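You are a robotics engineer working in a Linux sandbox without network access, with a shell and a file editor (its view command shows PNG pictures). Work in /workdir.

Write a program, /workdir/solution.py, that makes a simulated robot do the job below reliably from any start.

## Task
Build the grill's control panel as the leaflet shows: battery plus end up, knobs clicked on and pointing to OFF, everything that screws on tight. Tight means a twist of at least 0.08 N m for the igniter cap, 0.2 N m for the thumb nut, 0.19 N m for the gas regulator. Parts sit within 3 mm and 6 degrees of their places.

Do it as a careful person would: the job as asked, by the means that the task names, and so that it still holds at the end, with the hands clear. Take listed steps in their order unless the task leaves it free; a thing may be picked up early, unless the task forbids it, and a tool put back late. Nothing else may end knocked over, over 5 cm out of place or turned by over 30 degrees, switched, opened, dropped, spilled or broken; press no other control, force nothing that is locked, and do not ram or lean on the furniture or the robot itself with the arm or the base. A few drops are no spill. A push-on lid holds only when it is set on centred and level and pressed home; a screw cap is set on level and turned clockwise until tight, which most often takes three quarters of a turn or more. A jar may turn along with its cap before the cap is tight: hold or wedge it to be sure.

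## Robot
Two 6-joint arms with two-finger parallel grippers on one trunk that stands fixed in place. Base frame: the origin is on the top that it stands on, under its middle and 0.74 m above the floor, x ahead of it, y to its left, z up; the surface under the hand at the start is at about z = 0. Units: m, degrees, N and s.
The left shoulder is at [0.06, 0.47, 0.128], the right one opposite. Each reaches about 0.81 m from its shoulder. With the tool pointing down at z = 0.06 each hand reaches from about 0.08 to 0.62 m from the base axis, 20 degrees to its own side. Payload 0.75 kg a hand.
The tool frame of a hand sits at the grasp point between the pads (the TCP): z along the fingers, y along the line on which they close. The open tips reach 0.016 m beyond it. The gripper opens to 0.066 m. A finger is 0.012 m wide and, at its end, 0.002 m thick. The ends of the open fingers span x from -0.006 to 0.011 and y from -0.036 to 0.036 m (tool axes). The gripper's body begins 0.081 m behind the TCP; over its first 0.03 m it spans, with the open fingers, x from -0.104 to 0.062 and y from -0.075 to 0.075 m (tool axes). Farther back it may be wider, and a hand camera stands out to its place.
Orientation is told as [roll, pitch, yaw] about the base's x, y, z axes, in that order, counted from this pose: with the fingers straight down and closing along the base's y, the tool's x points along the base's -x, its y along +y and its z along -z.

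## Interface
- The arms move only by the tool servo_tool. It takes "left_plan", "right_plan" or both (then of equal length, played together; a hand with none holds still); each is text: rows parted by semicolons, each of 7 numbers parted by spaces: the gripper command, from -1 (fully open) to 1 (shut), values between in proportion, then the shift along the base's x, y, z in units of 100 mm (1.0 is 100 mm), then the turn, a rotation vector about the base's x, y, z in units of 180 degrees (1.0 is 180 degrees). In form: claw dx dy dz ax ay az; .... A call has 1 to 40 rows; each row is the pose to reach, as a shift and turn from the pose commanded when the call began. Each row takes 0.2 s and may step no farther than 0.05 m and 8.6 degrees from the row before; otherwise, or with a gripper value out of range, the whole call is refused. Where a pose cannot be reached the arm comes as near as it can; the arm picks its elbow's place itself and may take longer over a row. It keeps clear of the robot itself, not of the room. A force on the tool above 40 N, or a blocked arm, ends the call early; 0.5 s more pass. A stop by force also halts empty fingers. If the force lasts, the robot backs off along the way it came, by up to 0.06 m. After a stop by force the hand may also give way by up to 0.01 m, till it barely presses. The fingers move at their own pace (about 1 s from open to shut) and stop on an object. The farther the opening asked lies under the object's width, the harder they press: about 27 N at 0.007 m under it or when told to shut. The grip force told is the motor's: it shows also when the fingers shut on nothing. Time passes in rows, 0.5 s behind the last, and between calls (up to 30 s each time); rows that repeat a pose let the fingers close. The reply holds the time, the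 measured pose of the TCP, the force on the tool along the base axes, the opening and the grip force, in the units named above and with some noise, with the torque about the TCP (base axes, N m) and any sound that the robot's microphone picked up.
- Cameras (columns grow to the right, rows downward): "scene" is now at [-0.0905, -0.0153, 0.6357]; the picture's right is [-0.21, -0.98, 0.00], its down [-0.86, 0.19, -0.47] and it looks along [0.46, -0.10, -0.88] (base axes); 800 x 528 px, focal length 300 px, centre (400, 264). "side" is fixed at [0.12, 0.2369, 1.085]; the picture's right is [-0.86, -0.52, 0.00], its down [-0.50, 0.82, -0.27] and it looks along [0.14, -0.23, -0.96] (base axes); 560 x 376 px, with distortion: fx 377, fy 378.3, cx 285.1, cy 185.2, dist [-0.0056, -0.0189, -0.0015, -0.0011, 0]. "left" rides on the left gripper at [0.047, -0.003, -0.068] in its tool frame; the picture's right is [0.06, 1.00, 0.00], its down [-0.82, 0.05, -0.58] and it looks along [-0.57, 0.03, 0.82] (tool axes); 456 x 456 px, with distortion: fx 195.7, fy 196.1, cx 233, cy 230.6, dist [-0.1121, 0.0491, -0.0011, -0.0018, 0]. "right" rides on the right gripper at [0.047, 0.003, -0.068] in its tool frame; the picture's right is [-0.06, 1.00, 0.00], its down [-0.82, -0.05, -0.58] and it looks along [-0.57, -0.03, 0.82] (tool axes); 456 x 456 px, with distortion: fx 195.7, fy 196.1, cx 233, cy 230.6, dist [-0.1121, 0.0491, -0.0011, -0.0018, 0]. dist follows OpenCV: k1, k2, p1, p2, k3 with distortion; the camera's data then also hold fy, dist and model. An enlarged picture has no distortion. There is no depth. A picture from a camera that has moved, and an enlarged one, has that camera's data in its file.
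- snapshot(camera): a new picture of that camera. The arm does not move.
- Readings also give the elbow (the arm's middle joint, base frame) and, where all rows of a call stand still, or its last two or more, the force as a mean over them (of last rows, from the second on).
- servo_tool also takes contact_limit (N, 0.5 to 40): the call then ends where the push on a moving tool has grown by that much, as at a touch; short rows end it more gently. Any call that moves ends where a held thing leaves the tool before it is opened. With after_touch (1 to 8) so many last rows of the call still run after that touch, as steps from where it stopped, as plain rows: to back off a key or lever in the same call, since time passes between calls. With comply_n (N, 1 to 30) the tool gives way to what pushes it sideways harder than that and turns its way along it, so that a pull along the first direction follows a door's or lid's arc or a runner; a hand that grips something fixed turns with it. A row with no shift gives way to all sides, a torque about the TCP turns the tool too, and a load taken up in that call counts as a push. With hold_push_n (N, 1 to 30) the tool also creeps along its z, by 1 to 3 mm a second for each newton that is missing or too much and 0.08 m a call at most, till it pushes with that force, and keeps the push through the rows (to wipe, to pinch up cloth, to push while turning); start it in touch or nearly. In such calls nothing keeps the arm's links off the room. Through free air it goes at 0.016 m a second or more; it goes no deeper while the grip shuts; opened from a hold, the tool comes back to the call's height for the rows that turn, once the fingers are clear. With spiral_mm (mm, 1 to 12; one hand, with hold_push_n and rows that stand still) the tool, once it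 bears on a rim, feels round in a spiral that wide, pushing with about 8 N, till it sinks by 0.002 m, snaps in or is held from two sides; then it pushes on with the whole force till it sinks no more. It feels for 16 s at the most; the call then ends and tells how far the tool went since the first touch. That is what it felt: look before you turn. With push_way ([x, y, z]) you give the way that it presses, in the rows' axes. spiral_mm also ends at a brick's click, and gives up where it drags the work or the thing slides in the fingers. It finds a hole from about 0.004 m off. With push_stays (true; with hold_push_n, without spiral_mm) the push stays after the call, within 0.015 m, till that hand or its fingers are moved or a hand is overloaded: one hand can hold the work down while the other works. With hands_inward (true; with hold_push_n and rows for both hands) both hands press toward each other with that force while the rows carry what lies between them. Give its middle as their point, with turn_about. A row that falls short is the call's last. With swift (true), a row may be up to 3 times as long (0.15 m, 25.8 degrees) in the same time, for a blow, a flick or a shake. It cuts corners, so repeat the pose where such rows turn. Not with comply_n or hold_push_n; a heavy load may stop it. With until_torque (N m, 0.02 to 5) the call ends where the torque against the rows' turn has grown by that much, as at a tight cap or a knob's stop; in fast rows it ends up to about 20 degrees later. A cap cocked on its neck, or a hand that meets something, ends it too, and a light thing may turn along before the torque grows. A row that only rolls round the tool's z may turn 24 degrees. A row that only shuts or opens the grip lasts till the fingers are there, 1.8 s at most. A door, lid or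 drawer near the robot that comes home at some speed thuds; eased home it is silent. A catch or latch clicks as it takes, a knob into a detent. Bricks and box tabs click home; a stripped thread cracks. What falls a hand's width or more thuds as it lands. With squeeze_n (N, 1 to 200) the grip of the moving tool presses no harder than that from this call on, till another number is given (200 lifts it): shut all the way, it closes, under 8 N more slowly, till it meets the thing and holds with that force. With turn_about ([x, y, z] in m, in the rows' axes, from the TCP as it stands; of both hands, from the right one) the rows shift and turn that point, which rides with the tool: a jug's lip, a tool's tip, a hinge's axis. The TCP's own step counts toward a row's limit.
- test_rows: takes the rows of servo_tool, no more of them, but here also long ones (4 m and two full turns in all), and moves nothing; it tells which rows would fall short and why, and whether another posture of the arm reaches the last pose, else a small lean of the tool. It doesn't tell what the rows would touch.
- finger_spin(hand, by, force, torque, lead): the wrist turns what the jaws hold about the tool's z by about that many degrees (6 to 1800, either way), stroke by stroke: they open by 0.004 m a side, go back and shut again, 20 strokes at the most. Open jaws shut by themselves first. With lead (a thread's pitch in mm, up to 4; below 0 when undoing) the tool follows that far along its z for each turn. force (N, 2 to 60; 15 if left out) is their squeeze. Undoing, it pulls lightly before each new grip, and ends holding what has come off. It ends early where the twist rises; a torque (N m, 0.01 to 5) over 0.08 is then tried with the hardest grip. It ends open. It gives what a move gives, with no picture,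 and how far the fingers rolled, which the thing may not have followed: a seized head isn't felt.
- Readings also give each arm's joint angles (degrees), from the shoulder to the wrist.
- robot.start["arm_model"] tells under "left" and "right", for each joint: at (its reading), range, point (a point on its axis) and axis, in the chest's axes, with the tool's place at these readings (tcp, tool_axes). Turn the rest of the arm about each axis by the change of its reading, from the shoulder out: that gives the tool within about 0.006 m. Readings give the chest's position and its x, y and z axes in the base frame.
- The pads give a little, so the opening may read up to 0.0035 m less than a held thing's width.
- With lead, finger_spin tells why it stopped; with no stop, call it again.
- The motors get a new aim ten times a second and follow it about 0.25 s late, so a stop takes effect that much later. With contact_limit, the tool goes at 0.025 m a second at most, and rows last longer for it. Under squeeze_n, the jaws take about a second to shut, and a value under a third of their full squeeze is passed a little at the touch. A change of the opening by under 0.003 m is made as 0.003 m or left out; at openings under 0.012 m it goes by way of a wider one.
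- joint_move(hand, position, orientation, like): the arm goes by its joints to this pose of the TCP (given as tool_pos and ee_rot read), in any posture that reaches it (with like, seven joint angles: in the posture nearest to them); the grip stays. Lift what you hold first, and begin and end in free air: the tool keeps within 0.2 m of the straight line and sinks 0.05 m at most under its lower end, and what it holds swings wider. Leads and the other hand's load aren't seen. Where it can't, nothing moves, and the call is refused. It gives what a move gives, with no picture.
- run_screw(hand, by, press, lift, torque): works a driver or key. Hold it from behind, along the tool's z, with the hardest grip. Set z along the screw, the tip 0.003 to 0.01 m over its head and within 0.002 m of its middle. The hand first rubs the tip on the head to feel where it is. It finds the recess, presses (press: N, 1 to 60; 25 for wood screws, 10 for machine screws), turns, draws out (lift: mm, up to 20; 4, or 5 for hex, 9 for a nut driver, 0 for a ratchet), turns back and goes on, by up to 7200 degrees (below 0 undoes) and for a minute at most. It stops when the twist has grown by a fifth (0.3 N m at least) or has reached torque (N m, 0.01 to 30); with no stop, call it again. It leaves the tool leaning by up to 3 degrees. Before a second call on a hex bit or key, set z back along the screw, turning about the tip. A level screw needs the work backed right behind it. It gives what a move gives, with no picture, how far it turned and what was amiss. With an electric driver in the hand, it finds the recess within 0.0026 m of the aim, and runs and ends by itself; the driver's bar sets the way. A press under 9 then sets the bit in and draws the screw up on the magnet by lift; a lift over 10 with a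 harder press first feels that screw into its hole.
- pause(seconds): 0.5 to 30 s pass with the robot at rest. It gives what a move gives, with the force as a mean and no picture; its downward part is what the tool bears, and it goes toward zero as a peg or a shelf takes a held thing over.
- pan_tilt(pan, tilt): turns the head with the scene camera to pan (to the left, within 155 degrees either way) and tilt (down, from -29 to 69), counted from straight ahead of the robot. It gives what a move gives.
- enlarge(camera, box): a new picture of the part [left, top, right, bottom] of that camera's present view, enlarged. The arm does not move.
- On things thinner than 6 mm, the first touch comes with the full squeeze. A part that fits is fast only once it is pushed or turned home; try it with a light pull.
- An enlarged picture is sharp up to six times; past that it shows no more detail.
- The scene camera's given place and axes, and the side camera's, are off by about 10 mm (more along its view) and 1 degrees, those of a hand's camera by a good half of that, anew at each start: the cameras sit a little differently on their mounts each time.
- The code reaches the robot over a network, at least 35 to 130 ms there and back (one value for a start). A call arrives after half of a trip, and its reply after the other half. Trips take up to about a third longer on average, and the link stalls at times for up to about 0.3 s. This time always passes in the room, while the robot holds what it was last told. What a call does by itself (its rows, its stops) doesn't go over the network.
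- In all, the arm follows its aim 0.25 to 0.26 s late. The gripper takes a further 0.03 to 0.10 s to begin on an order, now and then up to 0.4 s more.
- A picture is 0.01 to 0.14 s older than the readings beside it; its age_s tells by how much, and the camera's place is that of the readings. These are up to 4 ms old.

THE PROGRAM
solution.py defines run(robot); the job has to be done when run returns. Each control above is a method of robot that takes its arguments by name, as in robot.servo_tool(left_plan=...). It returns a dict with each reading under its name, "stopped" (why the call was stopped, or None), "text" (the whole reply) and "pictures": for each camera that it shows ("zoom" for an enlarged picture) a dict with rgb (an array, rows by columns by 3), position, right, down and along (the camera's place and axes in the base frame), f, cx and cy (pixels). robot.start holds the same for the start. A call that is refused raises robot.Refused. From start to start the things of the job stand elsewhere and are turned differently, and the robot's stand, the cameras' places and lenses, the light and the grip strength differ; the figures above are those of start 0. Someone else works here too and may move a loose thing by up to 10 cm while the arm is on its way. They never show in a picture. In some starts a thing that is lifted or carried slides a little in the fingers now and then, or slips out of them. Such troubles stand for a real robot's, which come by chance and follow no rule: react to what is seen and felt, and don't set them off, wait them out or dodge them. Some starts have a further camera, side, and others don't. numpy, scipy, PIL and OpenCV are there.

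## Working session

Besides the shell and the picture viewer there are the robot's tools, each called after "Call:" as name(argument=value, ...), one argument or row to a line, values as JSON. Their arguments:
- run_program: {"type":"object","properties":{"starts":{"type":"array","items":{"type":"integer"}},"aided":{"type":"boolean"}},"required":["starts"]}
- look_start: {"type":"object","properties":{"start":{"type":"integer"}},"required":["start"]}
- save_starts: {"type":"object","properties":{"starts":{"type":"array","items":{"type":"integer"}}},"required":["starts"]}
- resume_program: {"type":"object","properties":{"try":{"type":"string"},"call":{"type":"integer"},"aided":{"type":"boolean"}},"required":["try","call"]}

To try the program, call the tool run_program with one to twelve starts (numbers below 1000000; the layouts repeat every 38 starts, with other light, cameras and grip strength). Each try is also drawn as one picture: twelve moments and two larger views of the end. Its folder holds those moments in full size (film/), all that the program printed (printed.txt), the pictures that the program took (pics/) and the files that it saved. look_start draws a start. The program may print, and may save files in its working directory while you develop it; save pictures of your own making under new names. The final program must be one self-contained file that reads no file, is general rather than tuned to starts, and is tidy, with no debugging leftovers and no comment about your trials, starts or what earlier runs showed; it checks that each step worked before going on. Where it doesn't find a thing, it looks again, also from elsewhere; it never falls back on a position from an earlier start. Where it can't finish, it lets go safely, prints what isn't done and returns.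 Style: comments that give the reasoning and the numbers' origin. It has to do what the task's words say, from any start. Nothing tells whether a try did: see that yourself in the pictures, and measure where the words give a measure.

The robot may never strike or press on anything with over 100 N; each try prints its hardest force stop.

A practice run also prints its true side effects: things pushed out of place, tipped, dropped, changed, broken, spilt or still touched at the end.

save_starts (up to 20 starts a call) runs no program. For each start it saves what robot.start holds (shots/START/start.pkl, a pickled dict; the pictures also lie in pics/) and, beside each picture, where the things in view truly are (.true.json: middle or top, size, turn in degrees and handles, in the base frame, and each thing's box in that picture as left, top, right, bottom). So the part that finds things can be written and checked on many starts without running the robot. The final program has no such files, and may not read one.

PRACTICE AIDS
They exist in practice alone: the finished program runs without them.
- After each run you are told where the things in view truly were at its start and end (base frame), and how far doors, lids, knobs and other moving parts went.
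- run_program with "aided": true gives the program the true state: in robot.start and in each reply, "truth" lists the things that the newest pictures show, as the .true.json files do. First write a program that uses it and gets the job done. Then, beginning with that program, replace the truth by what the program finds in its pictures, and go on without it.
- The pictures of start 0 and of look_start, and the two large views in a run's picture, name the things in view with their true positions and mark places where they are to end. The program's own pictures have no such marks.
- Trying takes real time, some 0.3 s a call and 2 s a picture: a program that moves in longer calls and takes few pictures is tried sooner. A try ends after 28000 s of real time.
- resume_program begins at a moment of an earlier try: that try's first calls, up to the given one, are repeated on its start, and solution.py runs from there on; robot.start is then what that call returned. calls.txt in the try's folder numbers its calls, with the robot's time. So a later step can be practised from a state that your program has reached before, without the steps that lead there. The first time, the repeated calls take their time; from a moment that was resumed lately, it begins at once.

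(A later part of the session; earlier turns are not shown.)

```bash
cd /workdir; ls -la . src dev runs; cat src/p0_head.py
```

```text
.:
total 40
drwxr-xr-x  8 agent agent 4096 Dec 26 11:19 .
drwxr-xr-x 22 root  root  4096 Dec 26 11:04 ..
drwxr-xr-x  3 agent agent 4096 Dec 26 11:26 dev
drwxr-xr-x  2 agent agent 4096 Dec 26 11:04 pics
drwxr-xr-x  9 agent agent 4096 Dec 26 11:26 runs
drwxr-xr-x 42 agent agent 4096 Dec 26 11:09 shots
-rw-r--r--  1 agent agent  838 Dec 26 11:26 solution.py
drwxr-xr-x  2 agent agent 4096 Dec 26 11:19 src
drwxr-xr-x  3 agent agent 4096 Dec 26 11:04 start0

dev:
total 16124
drwxr-xr-x 3 agent agent    4096 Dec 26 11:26 .
drwxr-xr-x 8 agent agent    4096 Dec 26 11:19 ..
drwxr-xr-x 2 agent agent    4096 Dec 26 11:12 __pycache__
-rw-r--r-- 1 agent agent    1507 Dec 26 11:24 fing.pkl
-rw-r--r-- 1 agent agent    2553 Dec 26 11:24 geo_fing.py
-rw-r--r-- 1 agent agent    1767 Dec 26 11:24 geo_fing2.py
-rw-r--r-- 1 agent agent    2660 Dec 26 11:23 geo_man.py
-rw-r--r-- 1 agent agent    1289 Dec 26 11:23 geo_man2.py
-rw-r--r-- 1 agent agent    3786 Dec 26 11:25 geo_parts.py
-rw-r--r-- 1 agent agent    1978 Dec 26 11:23 geo_roll.py
-rw-r--r-- 1 agent agent     981 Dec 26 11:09 lay.py
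-rw-r--r-- 1 agent agent    2112 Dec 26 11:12 lib0.py
-rw-r--r-- 1 agent agent 2659670 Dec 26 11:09 m0.png
-rw-r--r-- 1 agent agent 2684462 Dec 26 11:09 m12.png
-rw-r--r-- 1 agent agent 2689657 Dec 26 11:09 m16.png
-rw-r--r-- 1 agent agent 2681932 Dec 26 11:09 m4.png
-rw-r--r-- 1 agent agent 2650456 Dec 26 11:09 m8.png
-rw-r--r-- 1 agent agent    5607 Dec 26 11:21 man.pkl
-rw-r--r-- 1 agent agent     614 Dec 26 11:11 mont.py
-rw-r--r-- 1 agent agent    1216 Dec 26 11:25 parts.pkl
-rw-r--r-- 1 agent agent    1609 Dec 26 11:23 roll.pkl
-rw-r--r-- 1 agent agent     282 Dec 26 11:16 showd.py
-rw-r--r-- 1 agent agent    1023 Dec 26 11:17 t1.py
-rw-r--r-- 1 agent agent     631 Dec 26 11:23 t2.py
-rw-r--r-- 1 agent agent     909 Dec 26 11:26 t3.py
-rw-r--r-- 1 agent agent 3041440 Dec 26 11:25 v.png
-rw-r--r-- 1 agent agent    3523 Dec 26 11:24 vt.py

runs:
total 36
drwxr-xr-x 9 agent agent 4096 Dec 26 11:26 .
drwxr-xr-x 8 agent agent 4096 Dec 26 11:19 ..
drwxr-xr-x 4 agent agent 4096 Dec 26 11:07 002_start0
drwxr-xr-x 4 agent agent 4096 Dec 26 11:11 004_start0
drwxr-xr-x 4 agent agent 4096 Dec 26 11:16 005_start38
drwxr-xr-x 4 agent agent 4096 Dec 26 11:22 006_start1
drwxr-xr-x 4 agent agent 4096 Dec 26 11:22 006_start2
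drwxr-xr-x 4 agent agent 4096 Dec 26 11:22 006_start38
drwxr-xr-x 4 agent agent 4096 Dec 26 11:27 007_start0

src:
total 28
drwxr-xr-x 2 agent agent  4096 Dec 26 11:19 .
drwxr-xr-x 8 agent agent  4096 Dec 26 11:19 ..
-rw-r--r-- 1 agent agent  1826 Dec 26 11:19 p0_head.py
-rw-r--r-- 1 agent agent 14430 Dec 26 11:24 p1_shape.py
"""Builds the grill's control panel."""
import itertools

import cv2
import numpy as np
from scipy.spatial import ConvexHull
from scipy.spatial.transform import Rotation

# Lengths are in millimetres and angles in degrees throughout; only the calls to the robot convert.
# A pose is a 4 x 4 matrix.

X, Y, Z = np.eye(3)


def unit(v):
    v = np.asarray(v, float)
    return v / np.maximum(np.linalg.norm(v, axis=-1, keepdims=True), 1e-12)


def pose(at=(0, 0, 0), turn=(0, 0, 0)):
    """The pose at a point, turned by a rotation vector or a rotation matrix."""
    T = np.eye(4)
    turn = np.asarray(turn, float)
    T[:3, :3] = turn if turn.ndim == 2 else cv2.Rodrigues(np.radians(turn))[0]
    T[:3, 3] = at
    return T


def inv(T):
    return pose(-T[:3, :3].T @ T[:3, 3], T[:3, :3].T)


def carry(T, points):
    return np.asarray(points, float) @ T[:3, :3].T + T[:3, 3]


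def turn_of(R):
    return Rotation.from_matrix(R[:3, :3]).as_rotvec(degrees=True)


def gap(A, B):
    """Shift and turn, in the outer axes, that take pose A to pose B."""
    return np.r_[B[:3, 3] - A[:3, 3], turn_of(B[:3, :3] @ A[:3, :3].T)]


def moved(T, step):
    """The inverse of gap: pose T after a shift, and a turn about its own origin."""
    return pose(T[:3, 3] + step[:3], pose(turn=step[3:])[:3, :3] @ T[:3, :3])


def shifted(T, shift):
    return pose(T[:3, 3] + shift, T[:3, :3])


def yaw_of(T):
    return np.degrees(np.arctan2(T[1, 0], T[0, 0]))


def angle_between(a, b):
    return np.degrees(np.arccos(np.clip(unit(a) @ unit(b), -1, 1)))


def swing(a, b):
    """The smallest turn that takes direction a to direction b."""
    return unit(np.cross(a, b)) * angle_between(a, b)


def wrap(angle, period=360.0):
    return (angle + period / 2) % period - period / 2


def length(v):
    return float(np.linalg.norm(v))
```

```bash
cd /workdir; cat src/p1_shape.py
```

```text
# ---------------------------------------------------------------------------------------------
# Shapes: what a thing looks like from any side
# ---------------------------------------------------------------------------------------------

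class Shape:
    """A rigid thing made of convex solids and turned profiles, kept as points along its edges
    (to fit it to a picture), points on its faces (for its colours) and planes (for what it hides)."""

    def __init__(self, step=1.5):
        self.step = step
        self.edges = np.zeros((0, 13))      # point, direction, normals of both faces, rounding
        self.walls = np.zeros((0, 16))      # point on the axis, axes (3 x 3), radius, normal (r, z), side
        self.faces = np.zeros((0, 6))       # point, normal
        self.paint = []                     # colour name of each face point
        self.solids = []                    # planes of each convex solid
        self.corners = np.zeros((0, 3))

    def _along(self, a, b, step=None):
        n = int(length(b - a) / (step or self.step) + 0.731)
        return a + (b - a) * ((np.arange(n) + 0.5) / max(n, 1))[:, None]

    def _edge(self, p, t, n1, n2, rounding=0.0):
        rows = np.empty((len(p), 13))
        rows[:, :3], rows[:, 3:6], rows[:, 6:9], rows[:, 9:12], rows[:, 12] = p, t, n1, n2, rounding
        self.edges = np.vstack([self.edges, rows])

    def _face(self, p, n, paint):
        self.faces = np.vstack([self.faces, np.hstack([p, np.broadcast_to(n, p.shape)])])
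        self.paint += [paint] * len(p)

    def _block(self, corners):
        planes = ConvexHull(corners).equations
        self.solids.append(planes[np.sort(np.unique(planes.round(3) + 0.0, axis=0, return_index=True)[1])])
        self.corners = np.vstack([self.corners, corners])
        return self.solids[-1]

    def solid(self, corners, paint, rounding=0.0):
        """The convex hull of the corners, grown by the rounding."""
        corners = np.array(corners, float)
        planes = self._block(corners)
        on = np.abs(corners @ planes[:, :3].T + planes[:, 3]) < 0.02
        for i, j in itertools.combinations(range(len(corners)), 2):
            sides = planes[on[i] & on[j], :3]
            if len(sides) == 2 and sides[0] @ sides[1] < 0.95:
                sides = sides[np.argsort(sides @ (1.0, 2.1, 4.3))]
                self._edge(self._along(corners[i], corners[j]), unit(corners[j] - corners[i]), *sides, rounding)
        for plane, ring in zip(planes, on.T):
            n, rim = plane[:3], corners[ring]
            u = unit(rim[1] - rim[0])
            uv = np.array([u, np.cross(n, u)])
            flat = (rim - rim[0]) @ uv.T
            grid = [self._along(lo[None], hi[None], 2 * self.step)[:, 0] for lo, hi in zip(flat.min(0), flat.max(0))]
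            p = rim[0] + np.reshape(list(itertools.product(*grid)), (-1, 2)) @ uv
            self._face(p[(p @ planes[:, :3].T + planes[:, 3]).max(1) < 0.05] + n * rounding, n, paint)
        planes[:, 3] -= 0.7 * rounding
        return self

    def box(self, xs, ys, zs, paint, rounding=0.0):
        spans = [(min(s) + rounding, max(s) - rounding) for s in (xs, ys, zs)]
        return self.solid(list(itertools.product(*spans)), paint, rounding)

    def turned(self, profile, paint, at=(0, 0, 0), axis=Z, hides=True):
        """A profile of (radius, height) points, listed up the outside, turned about an axis."""
        profile = np.array(profile, float)
        frame = pose(at, swing(Z, axis))
        R = frame[:3, :3]
        way = unit(np.diff(profile, axis=0))
        normals = np.c_[way[:, 1], -way[:, 0]]

        def ring(radius, step):
            a = np.linspace(0, 2 * np.pi, max(8, int(2 * np.pi * radius / step)), endpoint=False)
            return np.c_[np.cos(a), np.sin(a), 0 * a]

        for (r, h), before, after in zip(profile[1:-1], normals[:-1], normals[1:]):
            out = ring(r, self.step)
            self._edge(carry(frame, out * r + Z * h), np.cross(Z, out) @ R.T,
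                       *[(out * n[0] + Z * n[1]) @ R.T for n in (before, after)])
        paints = [paint] * len(way) if isinstance(paint, str) else paint
        for a, b, n, name in zip(profile[:-1], profile[1:], normals, paints):
            for r, h in self._along(a, b, 2 * self.step):
                out = ring(r, 2 * self.step)
                self._face(carry(frame, out * r + Z * h), (out * n[0] + Z * n[1]) @ R.T, name)
            if n[0] > 0.05:
                rows = [np.r_[carry(frame, Z * h), R.T.ravel(), r, n, side]
                        for r, h in self._along(a, b) for side in (-1, 1)]
                self.walls = np.vstack([self.walls] + rows)
                if hides:
                    out = ring(2.0, 1.0)
                    self._block(carry(frame, np.vstack([out * r + Z * h for r, h in (a, b)])))
        return self

    def line(self, points, normal):
        """A drawn outline that shows from the normal's side."""
        points = np.array(points, float)
        for a, b in zip(points[:-1], points[1:]):
            self._edge(self._along(a, b), unit(b - a), normal, normal)
        return self

    def stripe(self, xs, ys, z, paint):
        """A printed stripe along x on a top face."""
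        (x0, x1), (y0, y1) = xs, ys
        self._face(self._along(*np.array([(x, (y0 + y1) / 2, z) for x in xs])), Z, paint)
        return self.line([(x0, y0, z), (x1, y0, z), (x1, y1, z), (x0, y1, z), (x0, y0, z)], Z)

    def outline(self, eye):
        """Points and directions of the edges that face an eye, and which of them these are."""
        p, t, n1, n2, rounding = np.split(self.edges, [3, 6, 9, 12], axis=1)
        to_eye = unit(eye - p)
        f1, f2 = (n1 * to_eye).sum(1), (n2 * to_eye).sum(1)
        # A rounded edge shows where its surface turns away from the eye, or else at its middle.
        limb = unit(np.cross(t, to_eye))
        limb *= np.sign((limb * (n1 + n2)).sum(1))[:, None]
        crease = np.minimum(f1, f2) > 0
        p = p + rounding * np.where(crease[:, None], unit(n1 + n2), limb)
        shows = (np.maximum(f1, f2) > 0) & ~(crease & (rounding[:, 0] > 0.9))
        # A turned wall shows where it is seen edge on.
        centre, ex, ey, ez, r, nr, nz, side = np.split(self.walls, [3, 6, 9, 12, 13, 14, 15], axis=1)
        cx, cy, cz = (((eye - centre) * e).sum(1, keepdims=True) for e in (ex, ey, ez))
        cosine = (r - nz * cz / nr) / np.maximum(np.hypot(cx, cy), 1e-6)
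        a = np.arctan2(cy, cx) + side * np.arccos(np.clip(cosine, -1, 1))
        out = np.cos(a) * ex + np.sin(a) * ey
        return (np.vstack([p, centre + r * out]), np.vstack([t, nr * ez - nz * out]),
                np.r_[shows, np.abs(cosine[:, 0]) < 0.98])

    def hides(self, eye, points, margin=-0.25):
        """Which points lie behind one of the solids, these grown by the margin."""
        hidden = np.zeros(len(points), bool)
        rays = (points - eye).T
        for planes in self.solids:
            height = (planes[:, :3] @ eye + planes[:, 3] - margin)[:, None]
            rate = planes[:, :3] @ rays
            cut = -height / np.where(rate == 0, 1e-9, rate)
            enter = np.where(rate < 0, cut, 0).max(0)
            leave = np.where(rate >= 0, cut, 1).min(0)
            hidden |= enter < leave
        return hidden


# ---------------------------------------------------------------------------------------------
# Pictures, and fitting a shape to them
# ---------------------------------------------------------------------------------------------

class View:
    """An enlarged (hence undistorted) picture with its camera's pose."""

    def __init__(self, picture, camera):
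        self.rgb = np.asarray(picture["rgb"])
        self.smooth = cv2.GaussianBlur(self.rgb.astype(np.float32), (0, 0), 0.9)
        self.camera = camera
        self.f = float(picture["f"])
        self.centre = np.array([picture["cx"], picture["cy"]], float) - 0.5
        self.size = np.array(self.rgb.shape[1::-1])

    def project(self, points):
        p = carry(inv(self.camera), points)
        return self.centre + self.f * p[..., :2] / np.maximum(p[..., 2:], 1.0)

    def ray(self, pixel):
        return self.camera[:3, :3] @ np.r_[(np.asarray(pixel) - self.centre) / self.f, 1.0]

    def at_height(self, pixel, z):
        ray = self.ray(pixel)
        return self.camera[:3, 3] + ray * (z - self.camera[2, 3]) / ray[2]

    def covers(self, pixels, border=2):
        return ((pixels > border) & (pixels < self.size - 1 - border)).all(-1)

    def unhidden(self, shape, T, points, others):
        """Which points of a shape at pose T are in the picture and behind nothing."""
        eye = self.camera[:3, 3]
        world = carry(T, points)
        index = np.flatnonzero(self.covers(self.project(world)))
        index = index[~shape.hides(carry(inv(T), eye), points[index])]
        for other, where, margin in others:
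            back = inv(where)
            index = index[~other.hides(carry(back, eye), carry(back, world[index]), margin)]
        return index

    def outline(self, shape, T, others=()):
        """The visible edge points of a shape at pose T, and their directions, in its own frame."""
        p, t, shows = shape.outline(carry(inv(T), self.camera[:3, 3]))
        index = np.flatnonzero(shows)
        index = index[self.unhidden(shape, T, p[index], others)]
        return p[index], t[index], index

    def across(self, T, p, t):
        """Pixels of edge points, and the direction across the edge at each."""
        pixels = self.project(carry(T, p))
        along = unit(self.project(carry(T, p + 0.1 * t)) - pixels)
        return pixels, np.c_[-along[:, 1], along[:, 0]]

    def find_edges(self, pixels, normals, reach):
        """For each pixel, how far along its normal a colour step lies, and how clear it is (0 to 1)."""
        steps = np.arange(-int(reach) - 3, int(reach) + 4, dtype=float)
        line = pixels[:, None] + steps[:, None] * normals[:, None]
        profile = 0
        for aside in (-2, 0, 2):
            grid = (line + aside * normals[:, None, ::-1] * (1, -1)).astype(np.float32)
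            profile = profile + cv2.remap(self.smooth, grid, None, cv2.INTER_LINEAR, borderMode=cv2.BORDER_REPLICATE)
        slope = np.linalg.norm(profile[:, 2:] - profile[:, :-2], axis=2) / 6
        before, here, after = slope[:, :-2], slope[:, 1:-1], slope[:, 2:]
        offset = steps[2:-2] + np.clip(0.5 * (before - after) / np.minimum(before - 2 * here + after, -1e-6), -0.5, 0.5)
        # Grain gives slopes of about 1.5 grey levels a pixel; true edges give 5 to 100.
        clear = np.where((here >= before) & (here > after), here ** 2 / (here ** 2 + 30.0), 0) * (here > 2.0)
        best = np.argmax(clear * here ** 0.3 * np.exp(-(offset / reach) ** 2), axis=1)
        rows = np.arange(len(pixels))
        return offset[rows, best], clear[rows, best]


class Fit:
    """A fitted pose; support is the share of the expected edges that were found at it."""

    def __init__(self, T, support, count, information):
        self.T, self.support, self.count, self.information = T, support, count, information


def fit(shape, T, views, spread, others=(), reaches=(12, 8, 5, 3, 2.5, 2), expected=None):
    """Moves a shape from pose T until its edges lie on those of the pictures (Gauss-Newton).
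    spread tells how far each shift and turn, in the outer axes, may lie from the expected pose."""
    expected = T if expected is None else expected
    prior = np.diag(1 / np.square(np.array(spread, float)))
    information, support, count = prior, 0.0, 0
    for reach in reaches:
        rows, misses, weights = [], [], []
        for view, part in zip(views, shape if isinstance(shape, list) else itertools.repeat(shape)):
            p, t, _ = view.outline(part, T, others)
            if len(p) == 0:
                continue
            pixels, normals = view.across(T, p, t)
            offset, clear = view.find_edges(pixels, normals, reach)
            world = carry(T, p)
            q = carry(inv(view.camera), world)
            pull = np.c_[normals, -(normals * q[:, :2]).sum(1) / q[:, 2]] * view.f / q[:, 2:]
            pull = pull @ view.camera[:3, :3].T
            rows.append(np.c_[pull, np.radians(np.cross(world - T[:3, 3], pull))])
            misses.append(offset)
            weights.append(clear)
        if not rows:
            return Fit(T, 0.0, 0, prior)
        J, miss, clear = np.vstack(rows), np.concatenate(misses), np.concatenate(weights)
        step, drift = np.zeros(6), gap(expected, T)
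        for scale in np.geomspace(reach, max(reach / 4, 0.8), 5):
            # Neighbouring points err alike, so each counts as if it were good to about 2 pixels.
            weight = clear / (1 + ((miss - J @ step) / scale) ** 2) ** 2 / 4
            information = J.T @ (J * weight[:, None]) + prior
            step = np.linalg.solve(information, J.T @ (weight * miss) - prior @ drift)
        T = moved(T, step)
        support, count = float(np.mean(np.minimum(2 * clear, 1) * (np.abs(miss - J @ step) < 1.6))), len(miss)
    return Fit(T, support, count, information)


def search(shape, T, view, reach, shrink=3, others=()):
    """Slides a shape's outline over a picture, by up to reach pixels. Returns how well the edge
    directions agree at the best place (0 to 1) and the shift to it, in pixels."""
    small = cv2.resize(view.smooth, None, fx=1 / shrink, fy=1 / shrink, interpolation=cv2.INTER_AREA)
    gx, gy = (cv2.Sobel(small, cv2.CV_32F, *d) / 8 for d in ((1, 0), (0, 1)))
    strength = (gx * gx + gy * gy).sum(2) + 40.0
    field = np.dstack([(gx * gx - gy * gy).sum(2), 2 * (gx * gy).sum(2)]) / strength[..., None]
    p, t, _ = view.outline(shape, T, others)
    if len(p) < 10:
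        return 0.0, np.zeros(2)
    pixels, n = view.across(T, p, t)
    cells = np.round((pixels + 0.5) / shrink - 0.5).astype(int)
    low, high, pad = cells.min(0), cells.max(0) + 1, int(reach / shrink) + 1
    pattern = np.zeros((*(high - low)[::-1], 2), np.float32)
    np.add.at(pattern, tuple((cells - low).T[::-1]), np.c_[n[:, 0] ** 2 - n[:, 1] ** 2, 2 * n[:, 0] * n[:, 1]])
    field = np.pad(field, ((pad, pad + 1), (pad, pad + 1), (0, 0)))
    score = cv2.matchTemplate(field[low[1]:high[1] + 2 * pad, low[0]:high[0] + 2 * pad], pattern, cv2.TM_CCORR)
    _, best, _, at = cv2.minMaxLoc(score)
    return best / len(p), (np.array(at) - pad) * float(shrink)
```

```bash
cd /workdir; cat dev/vt.py dev/lib0.py dev/t3.py dev/geo_parts.py dev/geo_fing2.py dev/geo_roll.py; cat solution.py
```

```text
# dev helpers: load the source parts into one namespace
import glob, pickle, sys, time, re
sys.path.insert(0,'/workdir/dev')
from mont import mont
for _f in sorted(glob.glob('/workdir/src/p*.py')):
    exec(compile(open(_f).read(),_f,'exec'))
np.set_printoptions(precision=2,suppress=True,linewidth=170)
def campose(p):
    R=np.array([p['right'],p['down'],p['along']],float).T; u,_,v=np.linalg.svd(R)
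    return pose(np.array(p['position'])*1000,u@v)
def draw(view,items,others=(),scale=1,img=None):
    im=cv2.resize(view.rgb[...,::-1],None,fx=scale,fy=scale,interpolation=cv2.INTER_CUBIC) if img is None else img
    im=np.ascontiguousarray(im)
    for shape,T in items:
        p,t,_=view.outline(shape,T,others)
        if not len(p): continue
        px,n=view.across(T,p,t); off,cl=view.find_edges(px,n,2)
        for a,o,c in zip(px,off,cl):
            a=(a+.5)*scale-.5
            cv2.circle(im,(int(a[0]*16),int(a[1]*16)),14,(0,255,0) if abs(o)<1.6 and c>.25 else (255,0,255),-1,cv2.LINE_AA,4)
    return im
def bundle(make,P,views,poses,spread,reaches,free=None,sig=1.0,verbose=True,others=None):
    names=list(free or P); P=dict(P); P0=dict(P); poses=list(poses); exp=list(poses); K=len(names)
    for reach in reaches:
        cache={}
        def get(key):
            if key not in cache:
                mk=(lambda Q:make(Q)) if key is None else (lambda Q:make(Q,key))
                S=mk(P); Sd=[]
                for n in names:
                    for e in (0.004,-0.004):
                        s=mk({**P,n:P[n]+e})
                        if len(s.edges)==len(S.edges) and len(s.walls)==len(S.walls): break
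                    else: s=S; print('bad',n)
                    Sd.append((s,e))
                cache[key]=S,Sd
            return cache[key]
        blocks=[]
        for i,(vs,T) in enumerate(zip(views,poses)):
            for v in vs:
                S,Sd=get(getattr(v,'key',None))
                p,t,idx=v.outline(S,T,others[i] if others else ())
                if len(p)<5: continue
                px,nr=v.across(T,p,t); off,cl=v.find_edges(px,nr,reach)
                w=carry(T,p); q=carry(inv(v.camera),w)
                pull=np.c_[nr,-(nr*q[:,:2]).sum(1)/q[:,2]]*v.f/q[:,2:]@v.camera[:3,:3].T
                eye=carry(inv(T),v.camera[:3,3])
                Jp=np.array([(np.clip((s.outline(eye)[0][idx]-p)/e,-5,5)@T[:3,:3].T*pull).sum(1) for s,e in Sd]).T.reshape(len(p),K)
                blocks.append((i,np.c_[Jp,pull,np.radians(np.cross(w-T[:3,3],pull))],off,cl))
        N=K+6*len(poses); step=np.zeros(N)
        pri=np.r_[np.full(K,1/sig**2),np.tile(1/np.square(np.array(spread,float)),len(poses))]
        drift=np.r_[[P[n]-P0[n] for n in names],np.concatenate([gap(a,b) for a,b in zip(exp,poses)])]
        for scale in np.geomspace(reach,max(reach/4,.8),5):
            H=np.diag(pri); g=-pri*drift; sup=[]
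            for i,J,off,cl in blocks:
                ix=np.r_[np.arange(K),K+6*i+np.arange(6)]; r=off-J@step[ix]
                w=cl/(1+(r/scale)**2)**2/4
                H[np.ix_(ix,ix)]+=J.T@(J*w[:,None]); g[ix]+=J.T@(w*off); sup.append(np.mean(np.minimum(2*cl,1)*(abs(r)<1.6)))
            step=np.linalg.solve(H,g)
        for k,n in enumerate(names): P[n]+=step[k]
        poses=[moved(T,step[K+6*i:K+6*i+6]) for i,T in enumerate(poses)]
    sd=np.sqrt(np.diag(np.linalg.inv(H)))[:K]
    if verbose: print(', '.join(f"{n}={P[n]:.2f}"+(f"(±{s:.1f})" if s>.15 else '') for n,s in zip(names,sd))); print('support',np.round(sup,2))
    return P,poses
import numpy as np, pickle, time, cv2
from scipy.spatial.transform import Rotation as Ro
R0=np.diag([-1.,1,-1])
def Rrpy(r,p,y): return Ro.from_euler('xyz',[r,p,y],degrees=True).as_matrix()
def pose(r,h): return np.array(r[h+'_tool_pos']), Rrpy(*r[h+'_ee_rot'])@R0
class Bot:
    def __init__(s,robot):
        s.robot=robot; s.r=robot.start; s.g={'left':-1,'right':-1}; s.pics=[]; s.log=[]
    def rel(s,h,d,rv=(0,0,0),g=None,hold=0,n=None,**k):
        if g is not None: s.g[h]=g
        d=np.array(d,float); rv=np.array(rv,float)
        n=n or max(1,int(np.ceil(max(np.linalg.norm(d)/0.04,np.linalg.norm(rv)/8))))
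        rows=[f"{s.g[h]} "+" ".join(f"{v:.5f}" for v in [*(d*10*i/n),*(rv/180*i/n)]) for i in list(range(1,n+1))+[n]*hold]
        s.r=s.robot.servo_tool(**{h+'_plan':";".join(rows)},**k)
        s.log.append((h,d,rv,{k:v for k,v in s.r.items() if k not in('pictures',)}))
        if s.r['stopped']: print('stopped',s.r['stopped'])
        return s.r
    def goto(s,h,p,R=np.eye(3),**k):
        p0,Rm=pose(s.r,h)
        return s.rel(h,np.array(p)-p0,Ro.from_matrix(R@R0@Rm.T).as_rotvec(degrees=True),**k)
    def zoom(s,cam,box,tag):
        z=s.robot.enlarge(camera=cam,box=[int(round(b)) for b in box])['pictures']['zoom']
        z=dict(z); z['tag']=tag; z['cam']=cam; z['box']=box; z['r']={k:v for k,v in s.r.items() if k!='pictures'}
        s.pics.append(z); return z
    def snap(s,cam,tag):
        z=dict(s.robot.snapshot(camera=cam)['pictures'][cam]); z['tag']=tag; z['cam']=cam; z['r']={k:v for k,v in s.r.items() if k!='pictures'}
        s.pics.append(z); return z
    def save(s): pickle.dump((s.pics,s.log),open('data.pkl','wb'))
def proj(c,P):
    P=np.atleast_2d(P)-c['position']; X=np.c_[P@c['right'],P@c['down'],P@c['along']]
    x=X[:,:2]/X[:,2:]
    if 'dist' in c:
        k1,k2,p1,p2,k3=c['dist']; r2=(x**2).sum(1,keepdims=True); x=x*(1+k1*r2+k2*r2**2)
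    return x*c['f']+[c['cx'],c['cy']]
def back(c,u,v,z):
    d=np.array(c['right'])*(u-c['cx'])/c['f']+np.array(c['down'])*(v-c['cy'])/c['f']+np.array(c['along'])
    return c['position']+d*(z-c['position'][2])/d[2]
exec(open('/workdir/dev/geo_roll.py').read().split("\n#MAIN")[0])
SH=np.array([60,470,128.]);L1,L2,L3,OFF=305.94,300.,200.,11.31
def ik(T):
    w=T[:3,3]-L3*T[:3,2]-SH; a1=np.degrees(np.arctan2(w[1],w[0])); r=np.hypot(*w[:2]); d=length(w)
    bend=np.degrees(np.arccos((d*d-L1*L1-L2*L2)/2/L1/L2)); a2=np.degrees(np.arctan2(r,w[2])-np.arctan2(L2*np.sin(np.radians(bend)),L1+L2*np.cos(np.radians(bend))))-OFF
    a3=bend+OFF; R=Rotation.from_euler('ZY',[a1,a2+a3],degrees=True).as_matrix().T@T[:3,:3]
    return np.r_[a1,a2,a3,Rotation.from_matrix(R).as_euler('ZYZ',degrees=True)]
log=pickle.load(open('/workdir/runs/004_start0/log.pkl','rb'))
C=pose((330,50,130),np.diag([-1.,1,-1])); prev=None
for i,(h,d,rv,r) in enumerate(log):
    if i: C=shifted(C,d*1000)
    q=ik(tool(r,h)); qr=np.delete(r['left_joint angles'],2)*[-1,1,1,-1,1,-1]
    if i%2==0: print(i,d*1000,'e',ik(C)-q,'q',q, (q-qr) if i<6 else '')
exec(open('/workdir/dev/geo_roll.py').read().split("\n#MAIN")[0])
def valve(P):
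    s=Shape(1.0); s.box((-12,12),(-12,12),(0,P['h']),'brass',0.9)
    s.solid([(P['hr']*np.sin(a),P['hr']*np.cos(a),z) for a in np.radians(np.arange(6)*60) for z in(P['h'],P['hz'])],'brass')
    s.turned([(P['r'],P['hz']),(P['r'],P['t']-P['c']),(P['r2'],P['t']),(0,P['t'])],'brass')
    s.turned([(P['nr'],12),(P['nr'],P['n1']),(P['nr2'],P['n2']),(0,P['n2'])],'brass',at=(0,0,P['nz']),axis=Y)
    return s
def igniter(P):
    s=Shape(1.0); s.box((-16,16),(-P['y'],P['y']),(0,P['b']),'blue',0.9)
    for sg in(-1,1): s.box((sg*P['ci'],sg*16),(-P['y'],P['y']),(0,P['ch']),'blue',0.9)
    s.turned([(P['R'],P['b']),(P['R'],P['t']),(P['r'],P['t']),(P['r']-1,P['t']-2)],'blue')
    return s
def bezel(P):
    return Shape(1.0).turned([(0,0),(P['hr'],0),(P['hr'],P['z0']),(21.5,P['z0']),(21.5,P['t']),(P['r'],P['t']),(P['r']-.7,P['t']-1.5)],'steel')
def knob(P):
    s=Shape(1.0).turned([(0,0),(17,0),(17,P['d']),(0,P['d'])],'black')
    s.box((-P['w'],P['w']),(-P['l'],P['l']),(P['d']-2,P['t']),'black',1.8)
    s.line([(-P['sw'],P['s0'],P['t']),(P['sw'],P['s0'],P['t']),(P['sw'],P['s1'],P['t']),(-P['sw'],P['s1'],P['t']),(-P['sw'],P['s0'],P['t'])],Z)
    return s
def nut(P):
    return Shape(1.0).turned([(0,0),(12.2,0),(12.2,P['t']),(P['r'],P['t']),(P['r']-.7,P['t']-1)],'steel')
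def cap(P):
    return Shape(1.0).turned([(0,0),(14.3,0),(14.3,P['h']),(P['r2'],P['h2']),(P['r'],P['h2']),(P['r'],P['t']),(0,P['t'])],'black')
def battery(P):
    return Shape(1.0).turned([(0,0),(P['R'],0),(P['R'],P['m']),(P['R'],49),(P['r'],49),(P['r'],P['t']),(0,P['t'])],'steel')
def reg(P):
    return Shape(1.0).turned([(0,0),(P['r0'],0),(P['r0'],P['z1']),(P['R'],P['z2']),(P['R'],P['z3']),(P['r1'],P['z4']),(P['r1'],P['t']),(P['ri'],P['t']),(P['ri']-.5,P['t']-2)],'steel')
PARTS=dict(valve=(valve,dict(h=26,hr=7,hz=29,r=3.5,t=62,c=1.5,r2=2.2,nr=4,n1=20,n2=24,nr2=2,nz=12),[((290,287.5,0),-85,'valve'),((222,9,0),135,'valveb')]),
 igniter=(igniter,dict(y=13,b=10,ci=11,ch=28,R=10.5,t=52,r=8.3),[((379,234,0),108,'igniter')]),
 bezel=(bezel,dict(hr=11,z0=6,t=14,r=5.8),[((258,-274,0),0,'bezel')]),
 knob=(knob,dict(d=8,w=7,l=16.5,t=26,sw=1.7,s0=3,s1=16),[((311,-393,0),17,'knob')]),
 nut=(nut,dict(t=15,r=4),[((381,-533,0),0,'nut')]),
 battery=(battery,dict(R=7,m=34,r=2.5,t=50.5),[((239,-59,0),0,'battery')]),
 reg=(reg,dict(r0=10.5,z1=13,R=20,z2=19,z3=32,r1=10.5,z4=38,t=50,ri=7.5),[((312,385,0),0,'reg')]))
#MAIN
roll=pickle.load(open('/workdir/dev/roll.pkl','rb')); _,fp=pickle.load(open('/workdir/dev/fing.pkl','rb'))
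pics,log=pickle.load(open('/workdir/runs/005_start38/data.pkl','rb'))
def cam(p):
    k=(38,p['cam']); N=roll[k][0]; return campose(p)@inv(N)@inv(fp[list(roll).index(k)])@N
ims=[]; out={}
for name,(mk,P,insts) in PARTS.items():
    S=mk(P); views=[];poses=[]
    for at,yaw,tag in insts:
        T0=pose(at,(0,0,yaw))
        for p in pics:
            if re.fullmatch(tag+r'\d',p['tag']):
                v=View(p,cam(p)); best=None
                for dz in(-8,0,8):
                    T=shifted(T0,(0,0,dz)); sc,sh=search(S,T,v,130,4); c=v.project(carry(T,(0,0,15)))
                    T=shifted(T,v.at_height(c+sh,15+dz)-carry(T,(0,0,15)))
                    f=fit(S,T,[v],[8,8,5,1.5,1.5,5],reaches=(16,12,10,8,6,4))
                    if best is None or f.support>best.support: best=f
                views.append([v]); poses.append(best.T)
    print(name)
    P,poses=bundle(mk,P,views,poses,[10,10,10,1.5,1.5,5],(16,14,12,10,8,6,6,4,3,2),sig=2)
    print(np.array([T[2,3] for T in poses]))
    out[name]=P; S=mk(P)
    for i in ((2,3) if name not in('nut','battery') else (2,)): ims.append(draw(views[i][0],[(S,poses[i])]))
mont(ims,4); pickle.dump(out,open('/workdir/dev/parts.pkl','wb'))
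exec(open('/workdir/dev/geo_fing.py').read().split("\n#MAIN")[0])
roll=pickle.load(open('/workdir/dev/roll.pkl','rb'))
P=dict(ax=7.5,ay=2.2,by=.4,cx=-1.5,cy=.1,cz=14.7,ex=14.6,ey=12.1,dx=-21,dy=5.6,gx=1.3,gy=2.2,gz=-3,hx=5.7,hy=3.1,ix=-17.3,iy=7.3,iz=-55.6,jx=-12,jy=10)
views=[];poses=[]
def finger2(P,w):
    s=Shape(0.6)
    for sg in(-1,1):
        g=lambda n,z:(P[n+'x'],sg*(P[n+'y']+w/2),z)
        A=g('a',16); B=(P['ax'],sg*(P['by']+w/2),16); C=(P['cx'],sg*(P['cy']+w/2),P['cz'])
        s.line([g('e',-12),A,B,C,g('d',-50)],unit((1,0,-1)))
        G=g('g',P['gz']); s.line([g('h',-18),G,g('i',-50)],unit((1,0,-1)))
    return s
del P['iz'],P['jx'],P['jy']; P.update(ix=-15.3,iy=6.8)
for st in(38,1,2):
  pics,log=pickle.load(open(f'/workdir/runs/006_start{st}/data.pkl','rb')); d={p['tag']:p for p in pics}
  for h in('left','right'):
    N,x=roll[st,h]; vs=[]
    for t in('F-1','G-1','F-0.5','G-0.5','F0','G0'):
        v=View(d[h+t],N); v.key=d[h+t]['r'][h+'_width']*1000; vs.append(v)
    best=None
    for dz in(-20,-10,0,10):
        T=shifted(np.eye(4),-N[:3,2]*dz); S=finger2(P,vs[0].key)
        sc,sh=search(S,T,vs[0],40,2); T=shifted(T,N[:3,:2]@sh*(85-dz)/vs[0].f)
        f=fit([finger2(P,v.key) for v in vs[::2]],T,vs[::2],[8,8,8,.7,.7,.7],reaches=(14,10,8,6,4,3,2))
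        if best is None or f.support>best.support: best=f
    print(st,h,round(best.support,2)); views.append(vs); poses.append(best.T)
P,poses=bundle(finger2,P,views,poses,[20,20,20,.5,.5,.5],(8,6,4,4,3,2,2),sig=3)
for k,T in zip(roll,poses):
    N,x=roll[k]; g=gap(N,inv(T)@N); print(k,'fingers',g,'roll',x,'diff',x-g)
pickle.dump((P,poses),open('/workdir/dev/fing.pkl','wb'))
mont([draw(v[k],[(finger2(P,v[k].key),T)]) for v,T in list(zip(views,poses))[:3] for k in(0,5)],3)
exec(open('/workdir/dev/geo_man.py').read().split("\n#MAIN")[0])
from scipy.optimize import least_squares
P,_=pickle.load(open('/workdir/dev/man.pkl','rb')); S=man(P)
def tool(r,h): return pose(np.array(r[h+'_tool_pos'])*1000,Rotation.from_euler('xyz',r[h+'_ee_rot'],degrees=True).as_matrix()@np.diag([-1.,1,-1]))
def findman(S,T0,vs,others=()):
    v=vs[0]; best=None
    for dz in (-16,-6,4,14):
        Tz=shifted(T0,(0,0,dz))
        sc,sh=search(S,Tz,v,45,2,others); c=v.size/2
        Rr=pose(turn=swing(v.ray(c),v.ray(c+sh))); e=pose(v.camera[:3,3])
        f=fit(S,e@Rr@inv(e)@Tz,[v],[8,8,8,3,3,3],others,reaches=(10,8,6,4,3,2))
        if best is None or f.support>best.support: best=f
    return fit(S,best.T,vs,[8,8,8,3,3,3],others,reaches=(5,4,3,2,2))
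#MAIN
if True:
  out={}
  for st in (38,1,2):
    pics,log=pickle.load(open(f'/workdir/runs/006_start{st}/data.pkl','rb')); d={p['tag']:p for p in pics}
    m=[t for t in pics[0]['r']['truth'] if t['name']=='gas manifold'][0]
    T0=pose((m['centre'][0]*1000,m['centre'][1]*1000,0),(0,0,m['yaw']))
    for h in('left','right'):
        Ns=[inv(tool(p['r'],h))@campose(p) for p in pics if p['cam']==h]
        N=moved(Ns[0],np.mean([gap(Ns[0],n) for n in Ns],0)); print(st,h,'N',N[:3,3],turn_of(N))
        Fs=[];Ys=[];sup=[]
        for k in range(7):
            vs=[View(d[f'{h}{c}{k}'],campose(d[f'{h}{c}{k}'])) for c in 'RS']
            f=findman(S,T0,vs); sup.append(f.support)
            Fs.append(vs[0].camera@inv(N)); Ys.append(inv(vs[0].camera)@f.T)
        def res(x):
            Xm=moved(N,x[:6]); M=moved(T0,x[6:]); 
            return np.r_[np.concatenate([gap(M@inv(Y)@inv(Xm),F)*[1,1,1,3,3,3] for F,Y in zip(Fs,Ys)]),x[:6]*[.01,.01,.1,.01,.01,1]]
        r=least_squares(res,np.zeros(12),loss='soft_l1',f_scale=.3)
        print('  sup',np.round(sup,2),'X',r.x[:6],'E',r.x[6:]); print(r.fun[:42].reshape(7,6).T)
        out[st,h]=(N,r.x[:6])
  pickle.dump(out,open('/workdir/dev/roll.pkl','wb'))
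import sys; sys.path.insert(0,'/workdir/dev')
from lib0 import *
def run(robot):
    b=Bot(robot); t0=time.time()
    b.goto('right',[0.3,-0.45,0.25]); b.goto('left',[0.3,0.3,0.15])
    p0,Rm=pose(b.r,'left')
    def row(p,R): return "-1 "+" ".join(f"{v:.4f}" for v in [*((np.array(p)-p0)*10),*(Ro.from_matrix(R@R0@Rm.T).as_rotvec(degrees=True)/180)])
    first=True
    for z in (0.02,0.06,0.1,0.15,0.2):
      for yaw in (0,-90,-170,90):
        out=[]
        for ang in (0,30,60,90):
            a=np.radians(ang); R=Rrpy(0,0,yaw)
            rs=[0.24-0.01*k for k in range(24)]
            r=robot.test_rows(left_plan=";".join(row([q*np.cos(a),q*np.sin(a),z],R) for q in rs))
            if first: print(r); first=False
            out.append(r['text'][:200])
        b.log.append((z,yaw,out))
    print(time.time()-t0)
    b.save()
```

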